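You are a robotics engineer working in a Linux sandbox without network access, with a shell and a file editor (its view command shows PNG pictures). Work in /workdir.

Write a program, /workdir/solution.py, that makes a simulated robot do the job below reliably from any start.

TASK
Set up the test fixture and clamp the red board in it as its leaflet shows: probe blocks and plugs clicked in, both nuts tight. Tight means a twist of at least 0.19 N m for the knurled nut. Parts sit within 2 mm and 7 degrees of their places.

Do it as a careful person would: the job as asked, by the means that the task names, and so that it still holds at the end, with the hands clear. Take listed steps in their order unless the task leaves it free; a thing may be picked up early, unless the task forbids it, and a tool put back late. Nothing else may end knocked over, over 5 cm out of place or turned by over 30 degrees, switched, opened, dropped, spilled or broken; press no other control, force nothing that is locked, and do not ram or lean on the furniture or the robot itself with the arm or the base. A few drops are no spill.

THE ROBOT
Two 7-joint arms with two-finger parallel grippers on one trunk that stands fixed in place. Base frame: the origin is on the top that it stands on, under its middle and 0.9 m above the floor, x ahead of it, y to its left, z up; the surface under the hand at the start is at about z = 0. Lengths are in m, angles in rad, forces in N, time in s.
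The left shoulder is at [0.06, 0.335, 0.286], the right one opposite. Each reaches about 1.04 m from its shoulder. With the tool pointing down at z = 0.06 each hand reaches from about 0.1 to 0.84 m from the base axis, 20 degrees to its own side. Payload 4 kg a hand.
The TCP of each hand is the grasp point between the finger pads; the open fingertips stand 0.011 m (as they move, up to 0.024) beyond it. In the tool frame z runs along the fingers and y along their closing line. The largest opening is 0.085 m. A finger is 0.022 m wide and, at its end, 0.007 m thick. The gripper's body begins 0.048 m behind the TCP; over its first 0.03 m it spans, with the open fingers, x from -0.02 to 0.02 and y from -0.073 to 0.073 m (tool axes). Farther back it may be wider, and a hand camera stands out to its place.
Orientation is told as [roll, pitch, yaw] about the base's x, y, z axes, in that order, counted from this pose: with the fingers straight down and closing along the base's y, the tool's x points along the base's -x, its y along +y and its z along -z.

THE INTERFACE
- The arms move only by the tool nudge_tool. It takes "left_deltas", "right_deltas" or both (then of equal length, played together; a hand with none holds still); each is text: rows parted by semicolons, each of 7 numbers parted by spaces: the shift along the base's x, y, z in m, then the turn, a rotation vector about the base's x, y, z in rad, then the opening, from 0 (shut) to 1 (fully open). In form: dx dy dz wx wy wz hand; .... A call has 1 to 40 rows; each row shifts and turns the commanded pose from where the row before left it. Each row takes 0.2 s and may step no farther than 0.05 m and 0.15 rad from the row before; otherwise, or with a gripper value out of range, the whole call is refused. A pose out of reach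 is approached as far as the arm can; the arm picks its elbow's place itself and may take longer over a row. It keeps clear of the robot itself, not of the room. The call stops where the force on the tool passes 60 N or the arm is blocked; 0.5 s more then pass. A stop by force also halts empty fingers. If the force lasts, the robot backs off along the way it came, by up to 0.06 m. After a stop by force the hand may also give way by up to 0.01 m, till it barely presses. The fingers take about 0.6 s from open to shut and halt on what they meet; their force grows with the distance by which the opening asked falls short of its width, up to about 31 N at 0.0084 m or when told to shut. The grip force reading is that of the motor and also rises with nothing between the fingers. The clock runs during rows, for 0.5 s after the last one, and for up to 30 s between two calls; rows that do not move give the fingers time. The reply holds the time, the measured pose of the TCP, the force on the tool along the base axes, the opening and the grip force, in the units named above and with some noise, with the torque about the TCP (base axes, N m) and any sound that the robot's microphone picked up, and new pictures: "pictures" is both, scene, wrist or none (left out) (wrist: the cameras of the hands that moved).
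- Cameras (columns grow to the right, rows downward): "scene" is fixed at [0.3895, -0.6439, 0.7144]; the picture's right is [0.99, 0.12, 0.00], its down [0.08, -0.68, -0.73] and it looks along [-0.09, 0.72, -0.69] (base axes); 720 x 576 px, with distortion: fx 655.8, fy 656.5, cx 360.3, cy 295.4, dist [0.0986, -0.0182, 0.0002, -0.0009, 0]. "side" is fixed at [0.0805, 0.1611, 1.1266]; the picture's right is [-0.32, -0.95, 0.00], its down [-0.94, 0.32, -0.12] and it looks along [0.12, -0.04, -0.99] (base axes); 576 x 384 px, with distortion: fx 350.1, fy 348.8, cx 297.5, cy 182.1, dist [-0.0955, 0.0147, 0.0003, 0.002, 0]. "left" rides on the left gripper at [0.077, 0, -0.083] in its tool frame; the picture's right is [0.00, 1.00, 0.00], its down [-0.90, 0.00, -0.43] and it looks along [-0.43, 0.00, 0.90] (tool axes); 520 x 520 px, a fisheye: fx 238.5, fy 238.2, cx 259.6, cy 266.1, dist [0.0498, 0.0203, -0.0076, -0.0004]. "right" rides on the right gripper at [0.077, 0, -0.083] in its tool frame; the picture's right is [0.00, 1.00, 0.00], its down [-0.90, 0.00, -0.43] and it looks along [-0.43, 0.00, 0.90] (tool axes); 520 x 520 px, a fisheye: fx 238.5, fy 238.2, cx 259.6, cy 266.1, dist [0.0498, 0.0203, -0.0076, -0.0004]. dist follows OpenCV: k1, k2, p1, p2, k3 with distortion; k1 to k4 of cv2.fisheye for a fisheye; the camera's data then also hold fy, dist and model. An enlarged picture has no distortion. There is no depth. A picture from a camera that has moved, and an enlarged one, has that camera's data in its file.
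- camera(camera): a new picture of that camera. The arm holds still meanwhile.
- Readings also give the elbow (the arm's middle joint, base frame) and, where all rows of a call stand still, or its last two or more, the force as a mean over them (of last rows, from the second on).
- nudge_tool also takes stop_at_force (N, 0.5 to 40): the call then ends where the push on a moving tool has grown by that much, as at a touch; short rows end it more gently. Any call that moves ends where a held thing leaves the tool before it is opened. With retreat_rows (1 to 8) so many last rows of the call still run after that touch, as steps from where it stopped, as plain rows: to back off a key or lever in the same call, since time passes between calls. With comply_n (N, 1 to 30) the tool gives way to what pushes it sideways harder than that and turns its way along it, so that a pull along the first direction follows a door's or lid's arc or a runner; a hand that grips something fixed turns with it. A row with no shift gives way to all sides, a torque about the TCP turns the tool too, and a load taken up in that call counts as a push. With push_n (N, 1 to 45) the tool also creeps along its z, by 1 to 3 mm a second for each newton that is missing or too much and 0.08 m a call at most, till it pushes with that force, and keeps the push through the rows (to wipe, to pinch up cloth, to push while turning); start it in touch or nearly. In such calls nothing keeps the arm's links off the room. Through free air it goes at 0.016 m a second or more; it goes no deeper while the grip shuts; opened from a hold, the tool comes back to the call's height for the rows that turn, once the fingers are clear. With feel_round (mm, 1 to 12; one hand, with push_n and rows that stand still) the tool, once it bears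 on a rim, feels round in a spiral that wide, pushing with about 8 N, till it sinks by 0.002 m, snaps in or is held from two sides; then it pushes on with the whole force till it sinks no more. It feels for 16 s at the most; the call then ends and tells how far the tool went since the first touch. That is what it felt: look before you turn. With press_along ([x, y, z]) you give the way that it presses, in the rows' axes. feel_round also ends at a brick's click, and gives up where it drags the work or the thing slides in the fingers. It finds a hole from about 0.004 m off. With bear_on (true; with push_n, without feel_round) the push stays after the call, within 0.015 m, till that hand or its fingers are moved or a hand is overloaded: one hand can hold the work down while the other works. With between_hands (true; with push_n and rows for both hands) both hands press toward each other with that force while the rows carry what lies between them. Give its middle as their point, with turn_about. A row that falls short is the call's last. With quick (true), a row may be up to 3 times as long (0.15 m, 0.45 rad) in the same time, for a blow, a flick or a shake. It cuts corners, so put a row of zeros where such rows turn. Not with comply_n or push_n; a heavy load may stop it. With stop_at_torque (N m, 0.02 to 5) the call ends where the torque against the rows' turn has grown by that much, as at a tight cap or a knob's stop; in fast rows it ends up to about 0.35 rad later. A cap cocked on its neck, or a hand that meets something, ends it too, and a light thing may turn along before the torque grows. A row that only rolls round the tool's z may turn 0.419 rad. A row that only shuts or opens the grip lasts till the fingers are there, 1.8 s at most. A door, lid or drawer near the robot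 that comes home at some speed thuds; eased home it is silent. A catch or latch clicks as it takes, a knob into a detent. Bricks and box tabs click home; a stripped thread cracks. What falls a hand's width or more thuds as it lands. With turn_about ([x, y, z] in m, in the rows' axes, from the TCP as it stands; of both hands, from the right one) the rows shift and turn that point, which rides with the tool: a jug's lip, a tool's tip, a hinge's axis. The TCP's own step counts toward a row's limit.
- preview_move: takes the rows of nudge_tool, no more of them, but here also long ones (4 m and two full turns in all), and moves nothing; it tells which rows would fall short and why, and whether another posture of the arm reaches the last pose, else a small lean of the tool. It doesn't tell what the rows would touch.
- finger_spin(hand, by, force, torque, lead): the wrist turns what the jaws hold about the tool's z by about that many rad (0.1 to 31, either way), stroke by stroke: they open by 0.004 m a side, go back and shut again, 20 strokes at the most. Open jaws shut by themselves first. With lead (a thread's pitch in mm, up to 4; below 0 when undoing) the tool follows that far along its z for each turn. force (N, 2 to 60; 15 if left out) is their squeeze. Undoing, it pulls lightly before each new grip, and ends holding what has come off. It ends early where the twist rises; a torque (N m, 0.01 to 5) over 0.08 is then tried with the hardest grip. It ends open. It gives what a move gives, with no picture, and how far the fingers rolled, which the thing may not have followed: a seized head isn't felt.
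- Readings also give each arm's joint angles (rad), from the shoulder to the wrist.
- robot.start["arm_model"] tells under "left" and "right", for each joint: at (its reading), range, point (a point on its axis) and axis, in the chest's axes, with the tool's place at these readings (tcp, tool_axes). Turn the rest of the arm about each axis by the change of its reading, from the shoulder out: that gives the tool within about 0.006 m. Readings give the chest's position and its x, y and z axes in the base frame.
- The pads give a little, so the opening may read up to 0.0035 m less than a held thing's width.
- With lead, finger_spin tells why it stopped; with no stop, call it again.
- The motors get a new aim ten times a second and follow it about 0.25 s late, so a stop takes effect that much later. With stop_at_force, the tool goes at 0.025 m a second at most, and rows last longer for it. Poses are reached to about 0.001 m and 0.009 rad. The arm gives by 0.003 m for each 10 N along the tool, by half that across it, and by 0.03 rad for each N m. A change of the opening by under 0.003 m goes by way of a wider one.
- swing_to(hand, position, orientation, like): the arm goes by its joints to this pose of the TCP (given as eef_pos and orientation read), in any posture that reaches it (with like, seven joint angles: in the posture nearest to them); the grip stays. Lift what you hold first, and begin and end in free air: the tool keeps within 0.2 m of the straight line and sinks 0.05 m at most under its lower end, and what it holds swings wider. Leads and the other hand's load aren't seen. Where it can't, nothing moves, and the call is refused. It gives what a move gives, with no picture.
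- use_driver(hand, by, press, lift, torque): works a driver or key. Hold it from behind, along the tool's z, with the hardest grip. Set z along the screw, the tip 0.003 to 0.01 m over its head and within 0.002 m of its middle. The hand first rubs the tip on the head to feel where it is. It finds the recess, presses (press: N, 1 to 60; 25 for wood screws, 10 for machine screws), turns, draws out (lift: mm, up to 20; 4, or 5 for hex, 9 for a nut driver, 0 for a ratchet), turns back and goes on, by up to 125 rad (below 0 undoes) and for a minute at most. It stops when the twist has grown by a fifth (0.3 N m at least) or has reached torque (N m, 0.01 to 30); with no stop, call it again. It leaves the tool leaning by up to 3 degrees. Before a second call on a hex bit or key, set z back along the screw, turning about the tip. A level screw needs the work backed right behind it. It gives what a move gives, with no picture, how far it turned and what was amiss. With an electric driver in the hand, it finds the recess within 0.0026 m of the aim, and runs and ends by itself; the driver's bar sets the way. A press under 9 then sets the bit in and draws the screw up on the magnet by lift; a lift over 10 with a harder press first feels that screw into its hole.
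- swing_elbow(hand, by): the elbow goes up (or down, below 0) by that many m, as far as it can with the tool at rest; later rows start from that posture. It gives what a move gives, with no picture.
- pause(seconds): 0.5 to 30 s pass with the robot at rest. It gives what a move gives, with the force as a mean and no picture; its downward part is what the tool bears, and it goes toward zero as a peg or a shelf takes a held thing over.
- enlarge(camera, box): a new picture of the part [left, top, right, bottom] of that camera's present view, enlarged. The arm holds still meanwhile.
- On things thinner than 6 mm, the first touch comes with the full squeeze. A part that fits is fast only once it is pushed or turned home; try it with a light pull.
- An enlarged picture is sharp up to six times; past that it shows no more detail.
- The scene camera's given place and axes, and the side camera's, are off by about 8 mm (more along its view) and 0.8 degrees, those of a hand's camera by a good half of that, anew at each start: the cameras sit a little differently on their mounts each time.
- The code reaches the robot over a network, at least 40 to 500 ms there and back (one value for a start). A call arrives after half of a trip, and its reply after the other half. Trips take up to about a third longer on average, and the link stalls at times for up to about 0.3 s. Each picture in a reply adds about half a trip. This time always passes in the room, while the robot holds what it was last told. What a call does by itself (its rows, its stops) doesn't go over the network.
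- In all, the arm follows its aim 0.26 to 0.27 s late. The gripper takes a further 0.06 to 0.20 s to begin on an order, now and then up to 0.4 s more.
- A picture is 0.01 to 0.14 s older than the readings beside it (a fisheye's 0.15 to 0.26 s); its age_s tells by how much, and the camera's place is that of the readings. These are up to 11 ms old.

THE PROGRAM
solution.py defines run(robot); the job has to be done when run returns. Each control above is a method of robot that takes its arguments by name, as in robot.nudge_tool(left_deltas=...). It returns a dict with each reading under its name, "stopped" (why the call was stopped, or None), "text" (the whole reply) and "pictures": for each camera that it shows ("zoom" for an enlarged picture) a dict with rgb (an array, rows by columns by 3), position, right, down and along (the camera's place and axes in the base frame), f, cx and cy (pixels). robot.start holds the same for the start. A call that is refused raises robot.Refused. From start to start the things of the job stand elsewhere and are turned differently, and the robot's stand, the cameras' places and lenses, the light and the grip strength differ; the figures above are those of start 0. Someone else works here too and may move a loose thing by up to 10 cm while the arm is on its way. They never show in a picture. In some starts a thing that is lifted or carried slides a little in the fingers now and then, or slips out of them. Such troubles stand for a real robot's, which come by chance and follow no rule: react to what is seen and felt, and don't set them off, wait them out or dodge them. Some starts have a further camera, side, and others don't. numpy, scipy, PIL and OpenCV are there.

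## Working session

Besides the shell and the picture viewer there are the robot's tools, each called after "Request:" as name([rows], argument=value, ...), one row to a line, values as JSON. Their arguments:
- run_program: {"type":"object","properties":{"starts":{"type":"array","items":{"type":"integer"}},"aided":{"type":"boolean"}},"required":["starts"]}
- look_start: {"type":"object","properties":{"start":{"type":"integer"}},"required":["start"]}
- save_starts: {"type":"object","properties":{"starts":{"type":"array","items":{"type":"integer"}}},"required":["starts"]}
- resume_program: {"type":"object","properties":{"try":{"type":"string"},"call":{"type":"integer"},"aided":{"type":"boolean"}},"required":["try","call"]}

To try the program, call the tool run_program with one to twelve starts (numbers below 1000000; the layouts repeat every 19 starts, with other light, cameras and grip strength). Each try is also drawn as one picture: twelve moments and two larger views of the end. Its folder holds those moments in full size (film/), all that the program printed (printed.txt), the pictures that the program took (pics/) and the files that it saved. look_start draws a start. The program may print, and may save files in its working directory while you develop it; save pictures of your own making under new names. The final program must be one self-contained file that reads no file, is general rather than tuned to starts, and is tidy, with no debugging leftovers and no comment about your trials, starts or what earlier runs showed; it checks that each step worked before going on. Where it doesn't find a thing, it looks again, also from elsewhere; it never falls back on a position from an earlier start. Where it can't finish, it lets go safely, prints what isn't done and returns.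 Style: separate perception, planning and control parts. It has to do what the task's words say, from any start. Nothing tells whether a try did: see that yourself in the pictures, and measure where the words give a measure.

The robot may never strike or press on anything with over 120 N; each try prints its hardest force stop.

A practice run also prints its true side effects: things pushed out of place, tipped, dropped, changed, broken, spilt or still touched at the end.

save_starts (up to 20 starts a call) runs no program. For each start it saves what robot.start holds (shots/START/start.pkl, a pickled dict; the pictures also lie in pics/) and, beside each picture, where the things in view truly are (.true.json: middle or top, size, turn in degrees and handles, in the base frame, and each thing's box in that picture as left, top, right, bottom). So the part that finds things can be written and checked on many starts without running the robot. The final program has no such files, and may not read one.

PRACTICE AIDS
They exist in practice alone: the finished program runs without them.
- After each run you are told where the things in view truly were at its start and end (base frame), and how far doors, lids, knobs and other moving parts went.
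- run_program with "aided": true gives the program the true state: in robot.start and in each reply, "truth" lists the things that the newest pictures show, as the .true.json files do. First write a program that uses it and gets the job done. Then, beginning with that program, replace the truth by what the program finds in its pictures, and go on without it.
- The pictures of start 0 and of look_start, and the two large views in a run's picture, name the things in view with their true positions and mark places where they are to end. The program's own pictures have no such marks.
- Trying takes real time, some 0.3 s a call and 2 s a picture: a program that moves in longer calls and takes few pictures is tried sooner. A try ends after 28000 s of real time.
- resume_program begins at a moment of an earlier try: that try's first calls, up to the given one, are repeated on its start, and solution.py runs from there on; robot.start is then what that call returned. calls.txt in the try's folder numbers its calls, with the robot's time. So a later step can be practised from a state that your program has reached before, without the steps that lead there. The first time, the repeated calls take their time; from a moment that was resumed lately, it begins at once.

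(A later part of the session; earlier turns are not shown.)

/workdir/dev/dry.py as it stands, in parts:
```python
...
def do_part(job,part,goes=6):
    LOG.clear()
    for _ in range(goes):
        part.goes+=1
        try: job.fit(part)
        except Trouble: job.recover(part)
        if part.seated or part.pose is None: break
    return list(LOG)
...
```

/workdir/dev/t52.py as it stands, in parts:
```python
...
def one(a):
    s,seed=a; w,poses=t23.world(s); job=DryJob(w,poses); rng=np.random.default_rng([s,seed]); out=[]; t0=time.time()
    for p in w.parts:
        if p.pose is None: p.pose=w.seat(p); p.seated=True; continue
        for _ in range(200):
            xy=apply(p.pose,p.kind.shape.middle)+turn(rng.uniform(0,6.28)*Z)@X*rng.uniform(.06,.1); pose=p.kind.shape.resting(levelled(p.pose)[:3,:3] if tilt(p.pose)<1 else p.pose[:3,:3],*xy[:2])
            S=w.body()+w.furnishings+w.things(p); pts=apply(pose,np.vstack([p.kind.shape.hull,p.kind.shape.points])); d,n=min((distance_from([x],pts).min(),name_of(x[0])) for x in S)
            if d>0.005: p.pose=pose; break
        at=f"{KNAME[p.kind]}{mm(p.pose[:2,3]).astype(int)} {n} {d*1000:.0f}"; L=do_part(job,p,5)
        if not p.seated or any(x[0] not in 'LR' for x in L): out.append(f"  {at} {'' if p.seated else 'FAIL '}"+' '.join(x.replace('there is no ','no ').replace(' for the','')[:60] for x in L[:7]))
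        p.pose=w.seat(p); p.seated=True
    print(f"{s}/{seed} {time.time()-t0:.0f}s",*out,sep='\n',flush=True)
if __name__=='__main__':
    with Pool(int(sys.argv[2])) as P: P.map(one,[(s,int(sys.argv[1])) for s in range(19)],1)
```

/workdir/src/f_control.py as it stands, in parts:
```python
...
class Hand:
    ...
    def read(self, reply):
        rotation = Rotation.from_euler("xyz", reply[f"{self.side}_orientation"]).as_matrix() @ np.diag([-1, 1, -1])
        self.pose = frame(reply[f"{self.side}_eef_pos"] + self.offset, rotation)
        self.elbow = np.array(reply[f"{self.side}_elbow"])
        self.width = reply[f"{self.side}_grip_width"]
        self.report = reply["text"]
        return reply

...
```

```bash
cd /workdir/dev; python3 - <<'E'
s=open('t52.py').read()
s=s.replace("; L=do_part(job,p,5)","; pose0=p.pose; state=[(q.pose,q.seated) for q in w.parts]; L=do_part(job,p,5)\n        if not p.seated: pickle.dump(state,open(f'/tmp/fail_{s}_{seed}_{w.parts.index(p)}.pkl','wb'))")
s=s.replace("[(s,int(sys.argv[1])) for s in range(19)]","[(int(s),int(k)) for k in sys.argv[1].split(',') for s in sys.argv[3:] or range(19)]").replace('''print(f"{s}/{seed} {time.time()-t0:.0f}s",*out,sep='\\n',flush=True)''','''out and print(f"{s}/{seed} {time.time()-t0:.0f}s",*out,sep='\\n',flush=True)''')
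open('t52.py','w').write(s)
E
OMP_NUM_THREADS=1 python3 t52.py 1 1 14 >/dev/null; OMP_NUM_THREADS=1 timeout 520 python3 t52.py 2,3,4 2 | cut -c1-200
```

```text
6/2 9s
  pin[487 481] LARGE_TRAY 42 L3.5/36/54 STRAIN left 1.08@27/35 [ 0.77  1.85  0.34  1.43 -2.93] L0.1/0/0
7/2 45s
  block[126 331] OTHER_BASE 9 FAIL none none no way to grip it
8/2 43s
  block[ 37 395] OTHER_BASE 13 FAIL none none no way to grip it
13/2 27s
  pin[134 313] post 6 FAIL none none no way to grip it
16/2 12s
  sleeve[140 352] OTHER_BASE 27 R0.6/18/18 no clear route right hand R1.6/18/18 no clear route right hand L1.4/45/45
9/3 43s
  block[104 383] OTHER_BASE 13 FAIL none none no way to grip it
10/3 55s
  board[ 61 200] SMALL_TRAY 8 FAIL R>1.6/27/27 no clear route right hand no clear route right hand no clear route right hand no clear route right hand no clear route right hand none
14/3 19s
  board[449  21] plate 8 FAIL none none no way to grip it
6/4 9s
  pin[496 462] LARGE_TRAY 49 L3.5/36/54 STRAIN left 1.08@27/35 [ 0.76  1.86  0.34  1.43 -2.93] L0.1/0/0
7/4 15s
  nut[176 304] LARGE_TRAY 11 FAIL R1.3/0/0 no clear route right hand R1.3/0/0 no clear route right hand R1.3/0/0 no clear route right hand R2.3/0/0
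4/4 46s
  block[ 40 263] OTHER_BASE 6 FAIL none none no way to grip it
9/4 43s
  block[ 92 386] OTHER_BASE 8 FAIL none none no way to grip it
14/4 24s
  board[447  20] SMALL_TRAY 7 FAIL none none no way to grip it
```

```bash
cd /workdir && ls && cat build.sh && cat dev/hooks_now.py | head -50 && wc -l src/*.py && diff -r src bak/src_037
```

```text
__pycache__
bak
build.sh
dev
exp.sh
pics
runs
shots
solution.py
src
start0
tr.py
#!/bin/bash
# build.sh [dev [checkpoint]]: concatenates src to solution.py; with dev, appends the development hooks
cd /workdir
cat src/*.py > solution.py
if [ "$1" = dev ]; then printf '\n\nRESUME = "%s"\nexec(open("/workdir/dev/hooks.py").read())\n' "$2" >> solution.py; fi
python3 -c "import ast;ast.parse(open('solution.py').read())"
VERBOSE=False
KINDS={'plug':PLUG,'nut':NUT,'pin':PIN,'plate':PLATE,'block':BLOCK,'board':BOARD,'sleeve':SLEEVE,'post':POST}
KNAME={v:k for k,v in KINDS.items()}
FURN=[LEAFLET,BIN,SPOOL,LARGE_TRAY,SMALL_TRAY,LEAFLET_STAND,BENCH]
def pack(v):
    return dict(given=v.given,pose=v.pose,focal=v.focal,centre=v.centre,fisheye=v.fisheye,white=v.white,png=cv2.imencode('.png',v.rgb)[1],
                cover=[(s.boxes,s.rounds,p) for s,p in v.cover])
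def keep(tag,views,**kw):
    _S['k']+=1; pickle.dump(dict(views=[pack(v) for v in views],n=_S['n'],truth=_S['spy'].truth,**kw),open(f"v{_S['k']:03d}_{tag}.pkl",'wb')); return f"v{_S['k']:03d}"
def r2(x): return round(float(x),2)
def true_of(kind,pose):
    T=_S['spy'].truth
    if not T: return ''
    T=T['things'] if isinstance(T,dict) else T
    h=apply(pose,kind.shape.hull); m=apply(pose,kind.shape.middle)
    t=min(T,key=lambda t:np.linalg.norm(t['centre']-m)); d=mm(t['centre']-m)
    return f"true{d} t{t['tilt']}" if np.linalg.norm(d)<25 else 'true?'
wrap(G,'calibrate',lambda r,groups,f:log('calib',[(mm(m[:3,3]),mm(turn_vector(m[:3,:3]))) for m in r[0]],dpose(r[1],f),'n',r[2]))
def _conf(r,views,kind,colour,pose):
    log('  confirm',keep('confirm',views,kind=KNAME[kind],colour=colour,pose=pose,fit=r.pose),r2(r.score),dpose(r.pose,pose),'at',mm(apply(r.pose,kind.shape.middle)),'tilt',round(np.degrees(tilt(r.pose))),true_of(kind,r.pose))
wrap(G,'confirm',_conf)
def _held(r,view,kind,pose,tool):
    log('  held',keep('held',[view],kind=KNAME[kind],pose=pose,tool=tool,fit=r.pose),r2(r.score),r.count,dpose(inverse(tool)@r.pose,inverse(tool)@pose),true_of(kind,r.pose))
wrap(G,'fit_held',_held)
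def _fix(r,views,pose,reach):
    log('  fixture',keep('fixture',views,pose=pose,fit=r.pose),r2(r.score),r.count,dpose(r.pose,pose))
wrap(G,'fit_fixture',_fix)
def _seated(r,views,kind,seat):
    log('  seated?',keep('seated',views,kind=KNAME[kind],pose=seat,fit=r.pose),r2(r.score),r.count,dpose(r.pose,seat),true_of(kind,seat))
wrap(G,'fit_seated',_seated)
def _plan(r,world,part,busy):
    if r is None: return log('PLAN',part.name,None)
    log('PLAN',part.name,'LR'[world.arms.index(r.arm)],'seat' if r.seating else 'STAGE',r2(r.cost),'lean',round(np.degrees(np.arccos(-r.pick[2,2]))),round(np.degrees(np.arccos(-(r.goal@r.grip.tool)[2,2]))),'w',mm(r.grip.width),'short',mm(r.grip.short),f'real {time.time()-_t0:.0f}')
wrap(World,'plan',_plan)
def _drive0(job,hand,part,level,feel): _S['d0']=hand.pose; _S['h']=[]
wrap(Hand,'press',lambda r,hand,force,feel=None:_S.setdefault('h',[]).append(hand.pose[2,3]))
wrap(Job,'drive',lambda r,job,hand,part,level,feel:log('  drive',r,'heights',mm(np.array([_S['d0'][2,3]]+_S['h'])-level),'moved',dpose(hand.pose,_S['d0'])),_drive0)
wrap(Job,'take',lambda r,job,hand,part,grip,seating:log('  took w',mm(hand.width),'of',mm(grip.width),mm((hand.held[1]-inverse(grip.tool))[:3,3])))
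wrap(World,'note',lambda r,world,s:log('NOTE',' '.join(f"{x.sort[1]}-{KNAME[x.sort[0]]}:{r2(x.belief)}" for x in s if x.belief<0.5 or len(s)<5),'n',len(s),'lost',[p.name for p in world.lost()]))
_tinit=Trouble.__init__
def _trouble(self,*a): _tinit(self,*a); log('TROUBLE',*a)
Trouble.__init__=_trouble
def checkpoint(job,part):
    w=job.world
    d=dict(fixture=w.fixture,middle=w.middle,area=w.area,doubts=w.doubts,eyes=job.eyes,busy=job.hands.index(job.busy),
           furn=[(FURN.index(s),p) for s,p in w.furnishings],parts=[{k:getattr(p,k) for k in('pose','place','vague','fast','seated','searches','rechecks')} for p in w.parts],
           hands=[{k:getattr(h,k) for k in('catches','mount','opening','gripped','pose','elbow','width')} for h in job.hands])
    pickle.dump(d,open(f"ck{_S['n']}.pkl",'wb'))
wrap(Job,'fit',lambda r,job,part:log('SEATED' if part.seated else 'again',part.name),checkpoint)
wrap(World,'check_catches',lambda r,w,heard,last:(w.open_catches or any(p.rechecks for p in w.parts)) and log('CATCHES',heard,w.open_catches,[p.rechecks for p in w.parts if p.kind.clicks]))
   184 src/a_base.py
   182 src/b_things.py
   241 src/c_view.py
   290 src/d_find.py
   136 src/d_search.py
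   592 src/e_plan.py
   172 src/f_control.py
   412 src/g_job.py
  2209 total
diff -r src/e_plan.py bak/src_037/e_plan.py
16,18c16,17
< # The parts of the bench, about the fixture's y, that are surveyed at first and that are searched for a lost part.
< # The room beyond them is taken to be occupied.
< WORK_AREA, SEARCH_AREA = np.array([[(-0.07, -0.48, 0), (0.66, 0.48, 0)], [(-0.15, -0.6, 0), (0.78, 0.6, 0)]])
---
> # The part of the bench that is surveyed, about the fixture's y.  The room beyond it is taken to be occupied.
> WORK_AREA = np.array([(-0.07, -0.48, 0), (0.66, 0.48, 0)])
diff -r src/g_job.py bak/src_037/g_job.py
119c119
<         low, high = apply(self.world.middle, SEARCH_AREA)
---
>         low, high = self.world.area
```

```bash
cd /workdir && ./build.sh && python3 dev/undef.py | grep -v "unused in"; tail -5 solution.py; cp solution.py bak/solution_039.py; free -g; nproc
```

```text
undefined []
unused ['run']
long lines []
        print(f"Stopped ({trouble}).")
    job.withdraw()
    left = [part.name for part in job.world.parts if not part.seated]
    left += ["a catch that was heard to let go"] * job.world.open_catches
    print(f"Not done: {', '.join(left)}." if left else "Done: the board is clamped in the fixture.")
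               total        used        free      shared  buff/cache   available
Mem:               3           0           3           0           0           3
Swap:              0           0           0
2
```

```bash
cd /workdir && cat src/g_job.py
```

```text
# ======================================================================================================================
# The job
# ======================================================================================================================

class Job:
    """Surveys the bench and fits the parts in the leaflet's order, checking each step."""

    GOES = 28

    def __init__(self, robot):
        self.hands = [Hand(robot, side) for side in ("left", "right")]
        self.busy, self.eyes = self.hands[1], []
        spotted = spot_fixture([hand.lens for hand in self.hands])
        if spotted.score < SURE:
            spotted = max(spotted, spot_fixture([View(robot.start["pictures"]["scene"])]), key=lambda fit: fit.score)
        self.world = World([hand.arm for hand in self.hands], spotted.pose)

    # ---- moving about

    def other(self, hand):
        return self.hands[hand is self.hands[0]]

    def travel(self, hand, goal):
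        """Takes the hand to the goal by a clear route: the other arm makes way or, if it cannot, is gone round."""
        for round_other, clearance in ((False, 0.005), (True, 0)):
            solids = self.world.solids(hand.arm) + (self.other(hand).solids() if round_other else [])
            way = hand.arm.route(hand.pose, goal, hand.width, solids, hand.held)
            if way is not None and self.make_way(hand, way, 0.04) > clearance:
                break
        else:
            raise Trouble(f"there is no clear route for the {hand.side} hand")
        self.busy = hand
        if not hand.play(way, still=2):
            raise Trouble(f"the {hand.side} hand was stopped on its way")

    def make_way(self, busy, way, margin):
        """Parks the idle arm, unless it keeps the margin from the busy arm's way already.  Returns the clearance."""
        def clearance(solids):
            return min(margin + 0.04, 0.05 * busy.arm.room(way, balls, solids).min())

        idle, balls = self.other(busy), hand_balls(busy.width, busy.held)
        balls[:, 4] = 0.05
        present = clearance(idle.solids())
        if present < margin:
            parks, solids = self.world.parks[idle.arm], self.world.solids(idle.arm)
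            gains = np.array([clearance(idle.arm.solids(park)) - 0.002 * idle.effort(park) for park in parks]) - present
            gains -= idle.arm.cost(parks, idle.width, solids) / 50
            for k in np.argsort(-gains)[:(gains > 0.005).sum()]:
                route = idle.arm.route(idle.pose, parks[k], idle.width, solids + busy.solids())
                if route is not None and idle.play(route):
                    break
        return clearance(idle.solids())

    # ---- looking round

    def scan(self, low, high):
        """Takes the hands high over the bench between two corners.  Yields each lookout's hand, wide view and tiles."""
        places, body = Chart(low, high, 0.035).points().reshape(-1, 3), self.world.body()
        choices = [(hand, pose) for hand in self.hands for pose in hand.arm.lookouts(self.world.solids(hand.arm))]
        chosen = choose_lookouts(np.array([pose for _, pose in choices]), places, body, 3, self.eyes)
        while chosen:
            chosen.sort(key=lambda k: choices[k][0].effort(choices[k][1]) + 9 * (choices[k][0] is not self.busy))
            hand, pose = choices[chosen.pop(0)]
            hand.opening = FULL_OPENING
            self.eyes.append((pose @ CAMERA)[:3, 3])
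            try:
                self.travel(hand, pose)
            except Trouble:
                continue
            cover = body + self.other(hand).solids()
            wide = hand.picture(None, cover)
            wide.white = bench_white(wide.rgb)
            yield hand, wide, hand.tiles(places[sight(pose, places, body) > 0], cover)

    def overview(self):
        """Looks over the whole bench, finds the fixture and learns roughly how the cameras sit.  Returns the shots."""
        for _ in range(3):
            world, shots, closeups = self.world, [], ([], [])
            for hand, wide, tiles in self.scan(*world.area):
                shots.append((hand, wide, tiles))
                closeups[self.hands.index(hand)].append(hand.look(around(FIXTURE, world.fixture, 0.02), wide.cover))
            mounts, world.fixture, count = calibrate(closeups, world.fixture)
            if count >= 2:
                break
            self.world = World(world.arms, spot_fixture([wide for _, wide, _ in shots]).pose)
        else:
            raise Trouble("the fixture was not found")
        for hand, mount in zip(self.hands, mounts):
            hand.mount = mount
        for hand, wide, tiles in shots:
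            for view in (wide, *tiles):
                view.pose = view.given @ hand.mount
        return shots

    def survey(self):
        """Finds the fixture, the furnishings and the parts, and calibrates the camera of each hand."""
        shots, world = self.overview(), self.world
        world.furnishings = find_furnishings([wide for _, wide, _ in shots], world.middle, world.fixture)
        self.find_parts(shots, *world.area)
        for hand in (self.busy, self.other(self.busy)):
            with contextlib.suppress(Trouble):
                if not self.calibrate(hand):
                    self.find_fixture(hand)
                    self.calibrate(hand)

    def find_parts(self, shots, low, high):
        """Notes the lost parts that the shots show between two corners.  The shots are used up, to spare memory."""
        world, chart, views = self.world, Chart(low, high, 0.7 * MM), []
        while shots:
            _, wide, tiles = shots.pop(0)
            views.append(overhead(wide, tiles, chart))
        search = Search(views, chart, world.body() + world.cover() + [(FIXTURE, world.fixture)], world.doubts)
        world.note(search.find(world.lost()))

    def search(self, part):
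        """Looks for a lost part: in turn round the place where it was, farther from there, and all over the bench."""
        low, high = apply(self.world.middle, SEARCH_AREA)
        part.searches += 1
        if part.place is not None and part.searches % 3:
            low, high = (np.clip(part.place + a * 0.15 * (part.searches % 3), low, high) for a in SIDES)
        shots = list(self.scan(low, high))
        if shots:
            self.find_parts(shots, low, high)
        if part.pose is None:
            raise Trouble("it was not found")

    def circle(self, hand, points, distances, cover):
        """Views of the points from these distances, each from another side."""
        hand.opening, views, taken = FULL_OPENING, [], []
        for distance in distances:
            poses, costs = viewpoints(hand.arm, points.mean(0), distance, self.world.solids(hand.arm))
            costs += 0.1 * np.abs(hand.arm.joints(poses)[1][:, 4] - hand.arm.joints(hand.pose[None])[1][0, 4])
            costs -= [min([1.1] + [gap(pose, before)[1] for before in taken]) for pose in poses]
            for k in np.argsort(costs)[:min(4, np.isfinite(costs).sum())]:
                with contextlib.suppress(Trouble):
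                    self.travel(hand, poses[k])
                    views.append(hand.look(points, cover))
                    taken.append(hand.pose)
                    break
        if not views:
            raise Trouble(f"the {hand.side} hand cannot get a close look")
        return views

    def calibrate(self, hand):
        """Looks at the bare fixture to learn exactly how the hand's camera sits on its mount.  Tells whether it did."""
        world = self.world
        views = self.circle(hand, around(FIXTURE, world.fixture, 0.01), (0.33, 0.24, 0.3, 0.24, 0.27), world.known_parts())
        mounts, fixture, count = calibrate([views], world.fixture)
        if count >= 3:
            hand.mount, world.fixture = mounts[0], fixture
        return count >= 3

    def find_fixture(self, hand):
        """Looks down from high up for a fixture that may have been moved."""
        world = self.world
        self.travel(hand, shifted(hand.pose, max(0, 0.22 - hand.pose[2, 3]) * Z))
        pose = sought([hand.picture()], FIXTURE, world.fixture, grid(0.13, 0.006), 0.006, np.arange(-12, 13) * 0.05)
        fit = fit_fixture([hand.look(around(FIXTURE, pose, 0.02), hand.load())], pose, 0.01)
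        if fit.score > (LIKELY + SURE) / 2:
            world.fixture = levelled(fit.pose)

    # ---- the steps for one part

    def inspect(self, hand, part, transfer, margin):
        """Views of a part with this margin, from beside and then from above its grip."""
        world, hover = self.world, shifted(transfer.pick, HOVER * Z)
        hand.opening, views = transfer.grip.opening, []
        steps = np.array([0.02 * Z + turn(Z * k * np.pi / 6) @ X * size for size in (0.07, 0.035) for k in range(12)])
        asides = np.array([shifted(hover, step) for step in steps])
        costs = hand.arm.cost(asides, hand.opening, world.solids(hand.arm))
        costs += (unit(steps) @ hover[:3, 0]).clip(0) - 30 * length_of(steps)
        for pose in [asides[costs.argmin()]] * int(np.isfinite(costs.min())) + [hover]:
            self.travel(hand, pose)
            views.append(hand.look(around(part.kind.shape, part.pose, margin), world.cover(part)))
        return views

    def measure(self, part, views):
        """Notes how a part lies in the views."""
        world, views = self.world, [view.behind(FIXTURE, self.world.fixture) for view in views]
        fit = confirm(views, *part.sort, part.pose)
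        for rival in world.rivals(part) if fit.score else []:
            seen = fit_instead(views, *rival.sort, part.kind, fit)
            if seen and seen.score > rival.standard:
                rival.pose, fit.score = seen.pose, 0.0
                break
        if fit.score < 0.36:
            world.doubt(part)
            raise Trouble("it is not where it was")
        part.pose, part.place, part.searches = fit.pose, fit.pose[:3, 3], 0
        sunk = distance_from(world.things(part), apply(fit.pose, part.kind.shape.hull)).min() < -3 * MM
        unclear = sunk or fit.score < part.standard or tilt(fit.pose) > 0.3
        part.vague = unclear and not lies_flat(part.kind, fit.pose) and not world.in_place(part)

    def reconsider(self, part):
        """Looks closely at a part that seems to lie where it cannot be gripped.  Returns a transfer for it."""
        world, points = self.world, around(part.kind.shape, part.pose, 0.02)
        hand = min(self.hands, key=lambda hand: length_of(hand.arm.shoulder - points[0]))
        self.measure(part, self.circle(hand, points, (0.2, 0.2), world.cover(part)))
        transfer = world.plan(part, hand.arm)
        if transfer is None:
            world.doubt(part)
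            raise Trouble("there is no way to grip it")
        return transfer

    def follow_fixture(self, views):
        """Notes where the fixture stands in close views, and tells whether they show it."""
        seen = fit_fixture(views, self.world.fixture, 0.01)
        if seen.score > LIKELY:
            self.world.fixture = levelled(seen.pose)
        return seen.score > LIKELY

    def sits(self, part, views):
        """Whether the views show the part in its seat."""
        world = self.world
        self.follow_fixture([view.behind(part.kind.shape, world.seat(part)) for view in views])
        fit = fit_seated([view.behind(FIXTURE, world.fixture) for view in views], part.kind, world.seat(part))
        return fit.score > 0.42 and part.is_home(inverse(world.fixture) @ fit.pose)

    def take(self, hand, part, grip, seating):
        """Comes down on a part and grips it.  One that is only to be laid down may turn square to the pads."""
        pick, hand.clicks = part.pose @ grip.tool, 0
        hand.go(shifted(pick, 0.025 * Z), 0.02)
        if not hand.settle(pick, stop_at_force=6) and gap(hand.pose, pick)[0] > 3 * MM:
            if len(part.failed_grips) % 3 == 0:
                self.world.doubt(part)
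            raise Trouble("the fingers met something")
        hand.grip(0)
        if hand.holds(0):
            self.world.doubt(part)
        widths = [grip.width] + [size * MM for size in part.kind.hold[2:] if not seating]
        width = min(widths, key=lambda width: abs(width - hand.width))
        if not hand.holds(width):
            raise Trouble("the fingers missed it")
        in_hand = shifted(inverse(grip.tool), apply(inverse(hand.pose), pick[:3, 3]) * [1, 0, 1])
        hand.held, hand.gripped = (part.kind.shape, in_hand), width
        part.pose, part.vague, part.fast = None, False, False

    def aim(self, hand, part, goal):
        """The tool's pose in which the held part is at the goal, which is given in the fixture's frame; or None."""
        world, [(shape, expected)] = self.world, hand.load()
        wide = hand.look(around(shape, world.seat(part), 0.06), world.known_parts() + hand.load())
        if not self.follow_fixture([wide]):
            self.find_fixture(hand)
            return None
        close = hand.look(around(shape, expected, 0.012), world.things())
        held = fit_held(close, part.kind, hand.pose @ hand.held[1], hand.pose)
        if held.score < part.standard:
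            raise Trouble("it does not sit between the fingers as it should")
        hand.held = shape, inverse(hand.pose) @ held.pose
        return world.fixture @ goal @ inverse(hand.held[1])

    def drive(self, hand, part, level, feel):
        """Pushes the held part down, feeling round if it does not go straight in, and tells whether it went in.

        The hand is at the level when the part is home.  Only an upright hand pushes harder for a catch to take.
        """
        def height():
            return (hand.pose[2, 3] - level) / MM - kind.thread

        def clicked():
            return kind.clicks and hand.clicks > 0

        kind = part.kind
        hand.press(LIGHT_PUSH)
        if not clicked():
            hand.press(kind.push, feel if height() > 2 else None)
        sunk = height() < min((kind.entry - kind.thread) / (3 if kind.large else 2), 5)
        if sunk and kind.clicks and not clicked() and hand.pose[2, 2] < -0.98 and part.rechecks != 1:
            hand.press(1.4 * kind.push)
        return sunk or clicked()

    def insert(self, hand, part, transfer):
        """Carries the held part over its seat and pushes it in.  Returns the hand's level for the part being home."""
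        world, short = self.world, transfer.grip.short
        goal, entry = shifted(inverse(world.fixture) @ transfer.goal, short * Z), part.kind.entry * MM - short
        for feel in (3, 4, 5):
            self.travel(hand, shifted(world.fixture @ goal @ inverse(hand.held[1]), (entry + STANDOFF) * Z))
            hand.check_hold()
            home, hand.clicks = self.aim(hand, part, goal), 0
            if home is not None:
                hand.settle(shifted(home, (entry + 3 * MM) * Z), stop_at_force=LIGHT_PUSH)
                hand.check_hold()
                if self.drive(hand, part, home[2, 3], feel):
                    return home[2, 3]
                hand.check_hold()
                hand.go(frame([*hand.pose[:2, 3], home[2, 3] + entry + STANDOFF], hand.pose[:3, :3]), 0.01)
        raise Trouble("it does not go in")

    def let_go(self, hand, part):
        """Opens the fingers and lifts the hand clear."""
        part.pose, hand.held = hand.pose @ hand.held[1], None
        hand.grip(max(hand.opening, hand.gripped + PLAY_TO_LEAVE))
        hand.go(shifted(hand.pose, 0.04 * Z), 0.02)
        hand.raise_elbow()

    def lay_down(self, hand, part, goal):
        """Carries the held part to a goal on the bench."""
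        place = goal @ inverse(hand.held[1])
        self.travel(hand, shifted(place, 0.03 * Z))
        hand.check_hold()
        hand.go(shifted(place, 8 * MM * Z), 0.01, stop_at_force=3)
        hand.press(2)
        self.let_go(hand, part)

    def seat(self, hand, part, transfer, level):
        """Seats the held part and checks it.  A level is given if it stands in its seat already.

        A part that does not click there is drawn out and put in anew, except at its first recheck.
        """
        world, kind = self.world, part.kind
        pushed = level is not None and self.drive(hand, part, level, 2)
        if pushed and part.rechecks == 1:
            hand.clicks = 1
        if not pushed or kind.clicks and hand.clicks < 1:
            level = self.insert(hand, part, transfer)
        part.fast = hand.tighten(level) if kind.thread else not transfer.grip.short
        self.let_go(hand, part)
        if kind.clicks and hand.clicks < 1:
            part.fast = False
            raise Trouble("its catch does not hold")
        if part.fast:
            view = hand.look(around(kind.shape, world.seat(part), 0.04), world.known_parts(part))
            part.seated = self.sits(part, [view])

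    def approach(self, hand, part, transfer):
        """Brings the hand over a part and looks at it closely.  A part that is fast may then prove to be seated."""
        world = self.world
        self.make_way(hand, np.array([transfer.pick, transfer.goal @ transfer.grip.tool]), 0.1)
        at_seat = length_of((part.pose - world.seat(part))[:3, 3]) < 0.015
        views = self.inspect(hand, part, transfer, 0.04 if at_seat else 0.015)
        part.seated = at_seat and self.sits(part, views) and part.fast
        if not part.seated:
            self.measure(part, views)
            part.seated = part.fast and part.is_home(inverse(world.fixture) @ part.pose)

    def fit(self, part):
        """One go at a part: it is seated, or laid down for a better grip, or found to lie otherwise than thought."""
        world = self.world
        if part.pose is None:
            self.search(part)
        transfer = world.plan(part, self.busy.arm) or self.reconsider(part)
        hand, grip = self.hands[world.arms.index(transfer.arm)], transfer.grip
        part.failed_grips.append((hand.arm, transfer.pick))
        self.approach(hand, part, transfer)
        distance, angle = gap(transfer.pick, part.pose @ grip.tool)
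        if part.seated or distance > 5 * MM or angle > 0.15 or part.vague and transfer.seating:
            part.failed_grips.pop()
            return
        in_place, above = world.in_place(part), world.misfit(part)[1]
        self.take(hand, part, grip, transfer.seating)
        part.failed_grips[-1] = hand.arm, transfer.goal @ grip.tool
        if transfer.seating:
            self.seat(hand, part, transfer, hand.pose[2, 3] - above if in_place else None)
        else:
            self.lay_down(hand, part, transfer.goal)
        part.failed_grips.pop()

    def recover(self, part):
        """After a trouble, lays down what a hand still holds and lifts the hand clear."""
        hand, world = self.busy, self.world
        for goal in world.set_downs(hand.arm, part, hand.pose, hand.held[1], hand.gripped) if hand.carries() else []:
            if hand.carries():
                with contextlib.suppress(Trouble):
                    self.lay_down(hand, part, goal)
        if hand.carries():
            hand.go(shifted(hand.pose, -hand.pose[2, 3] * Z), 0.01, stop_at_force=3)
            self.let_go(hand, part)
        if hand.held:
            world.lose(part)
            part.place, hand.held = hand.pose[:3, 3], None
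        if hand.opening == 0:
            hand.grip(min(hand.width + 0.015, FULL_OPENING))
        if hand.pose[2, 3] < 0.14:
            hand.go(shifted(hand.pose, 0.05 * Z), 0.02)
        hand.raise_elbow()

    def work(self):
        """Fits the parts in their order.  Raises Trouble if one of them cannot be fitted."""
        reasons = {}
        while part := next((part for part in self.world.parts if not part.seated), None):
            if part.goes == self.GOES:
                raise Trouble(f"{part.name}: {reasons.get(part, 'it is not seen in its seat')}")
            part.goes += 1
            try:
                self.fit(part)
            except Trouble as trouble:
                reasons[part] = trouble
                self.recover(part)
            if part.seated:
                self.world.check_catches(sum(hand.catches for hand in self.hands), part)

    def withdraw(self):
        """Takes both hands up and clear of the work."""
        for hand in self.hands:
            if hand.pose[2, 3] < 0.2:
                with contextlib.suppress(Trouble):
                    self.travel(hand, shifted(hand.pose, (0.24 - hand.pose[2, 3]) * Z))


def run(robot):
    job = Job(robot)
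    try:
        job.survey()
        job.work()
    except Trouble as trouble:
        print(f"Stopped ({trouble}).")
    job.withdraw()
    left = [part.name for part in job.world.parts if not part.seated]
    left += ["a catch that was heard to let go"] * job.world.open_catches
    print(f"Not done: {', '.join(left)}." if left else "Done: the board is clamped in the fixture.")
```

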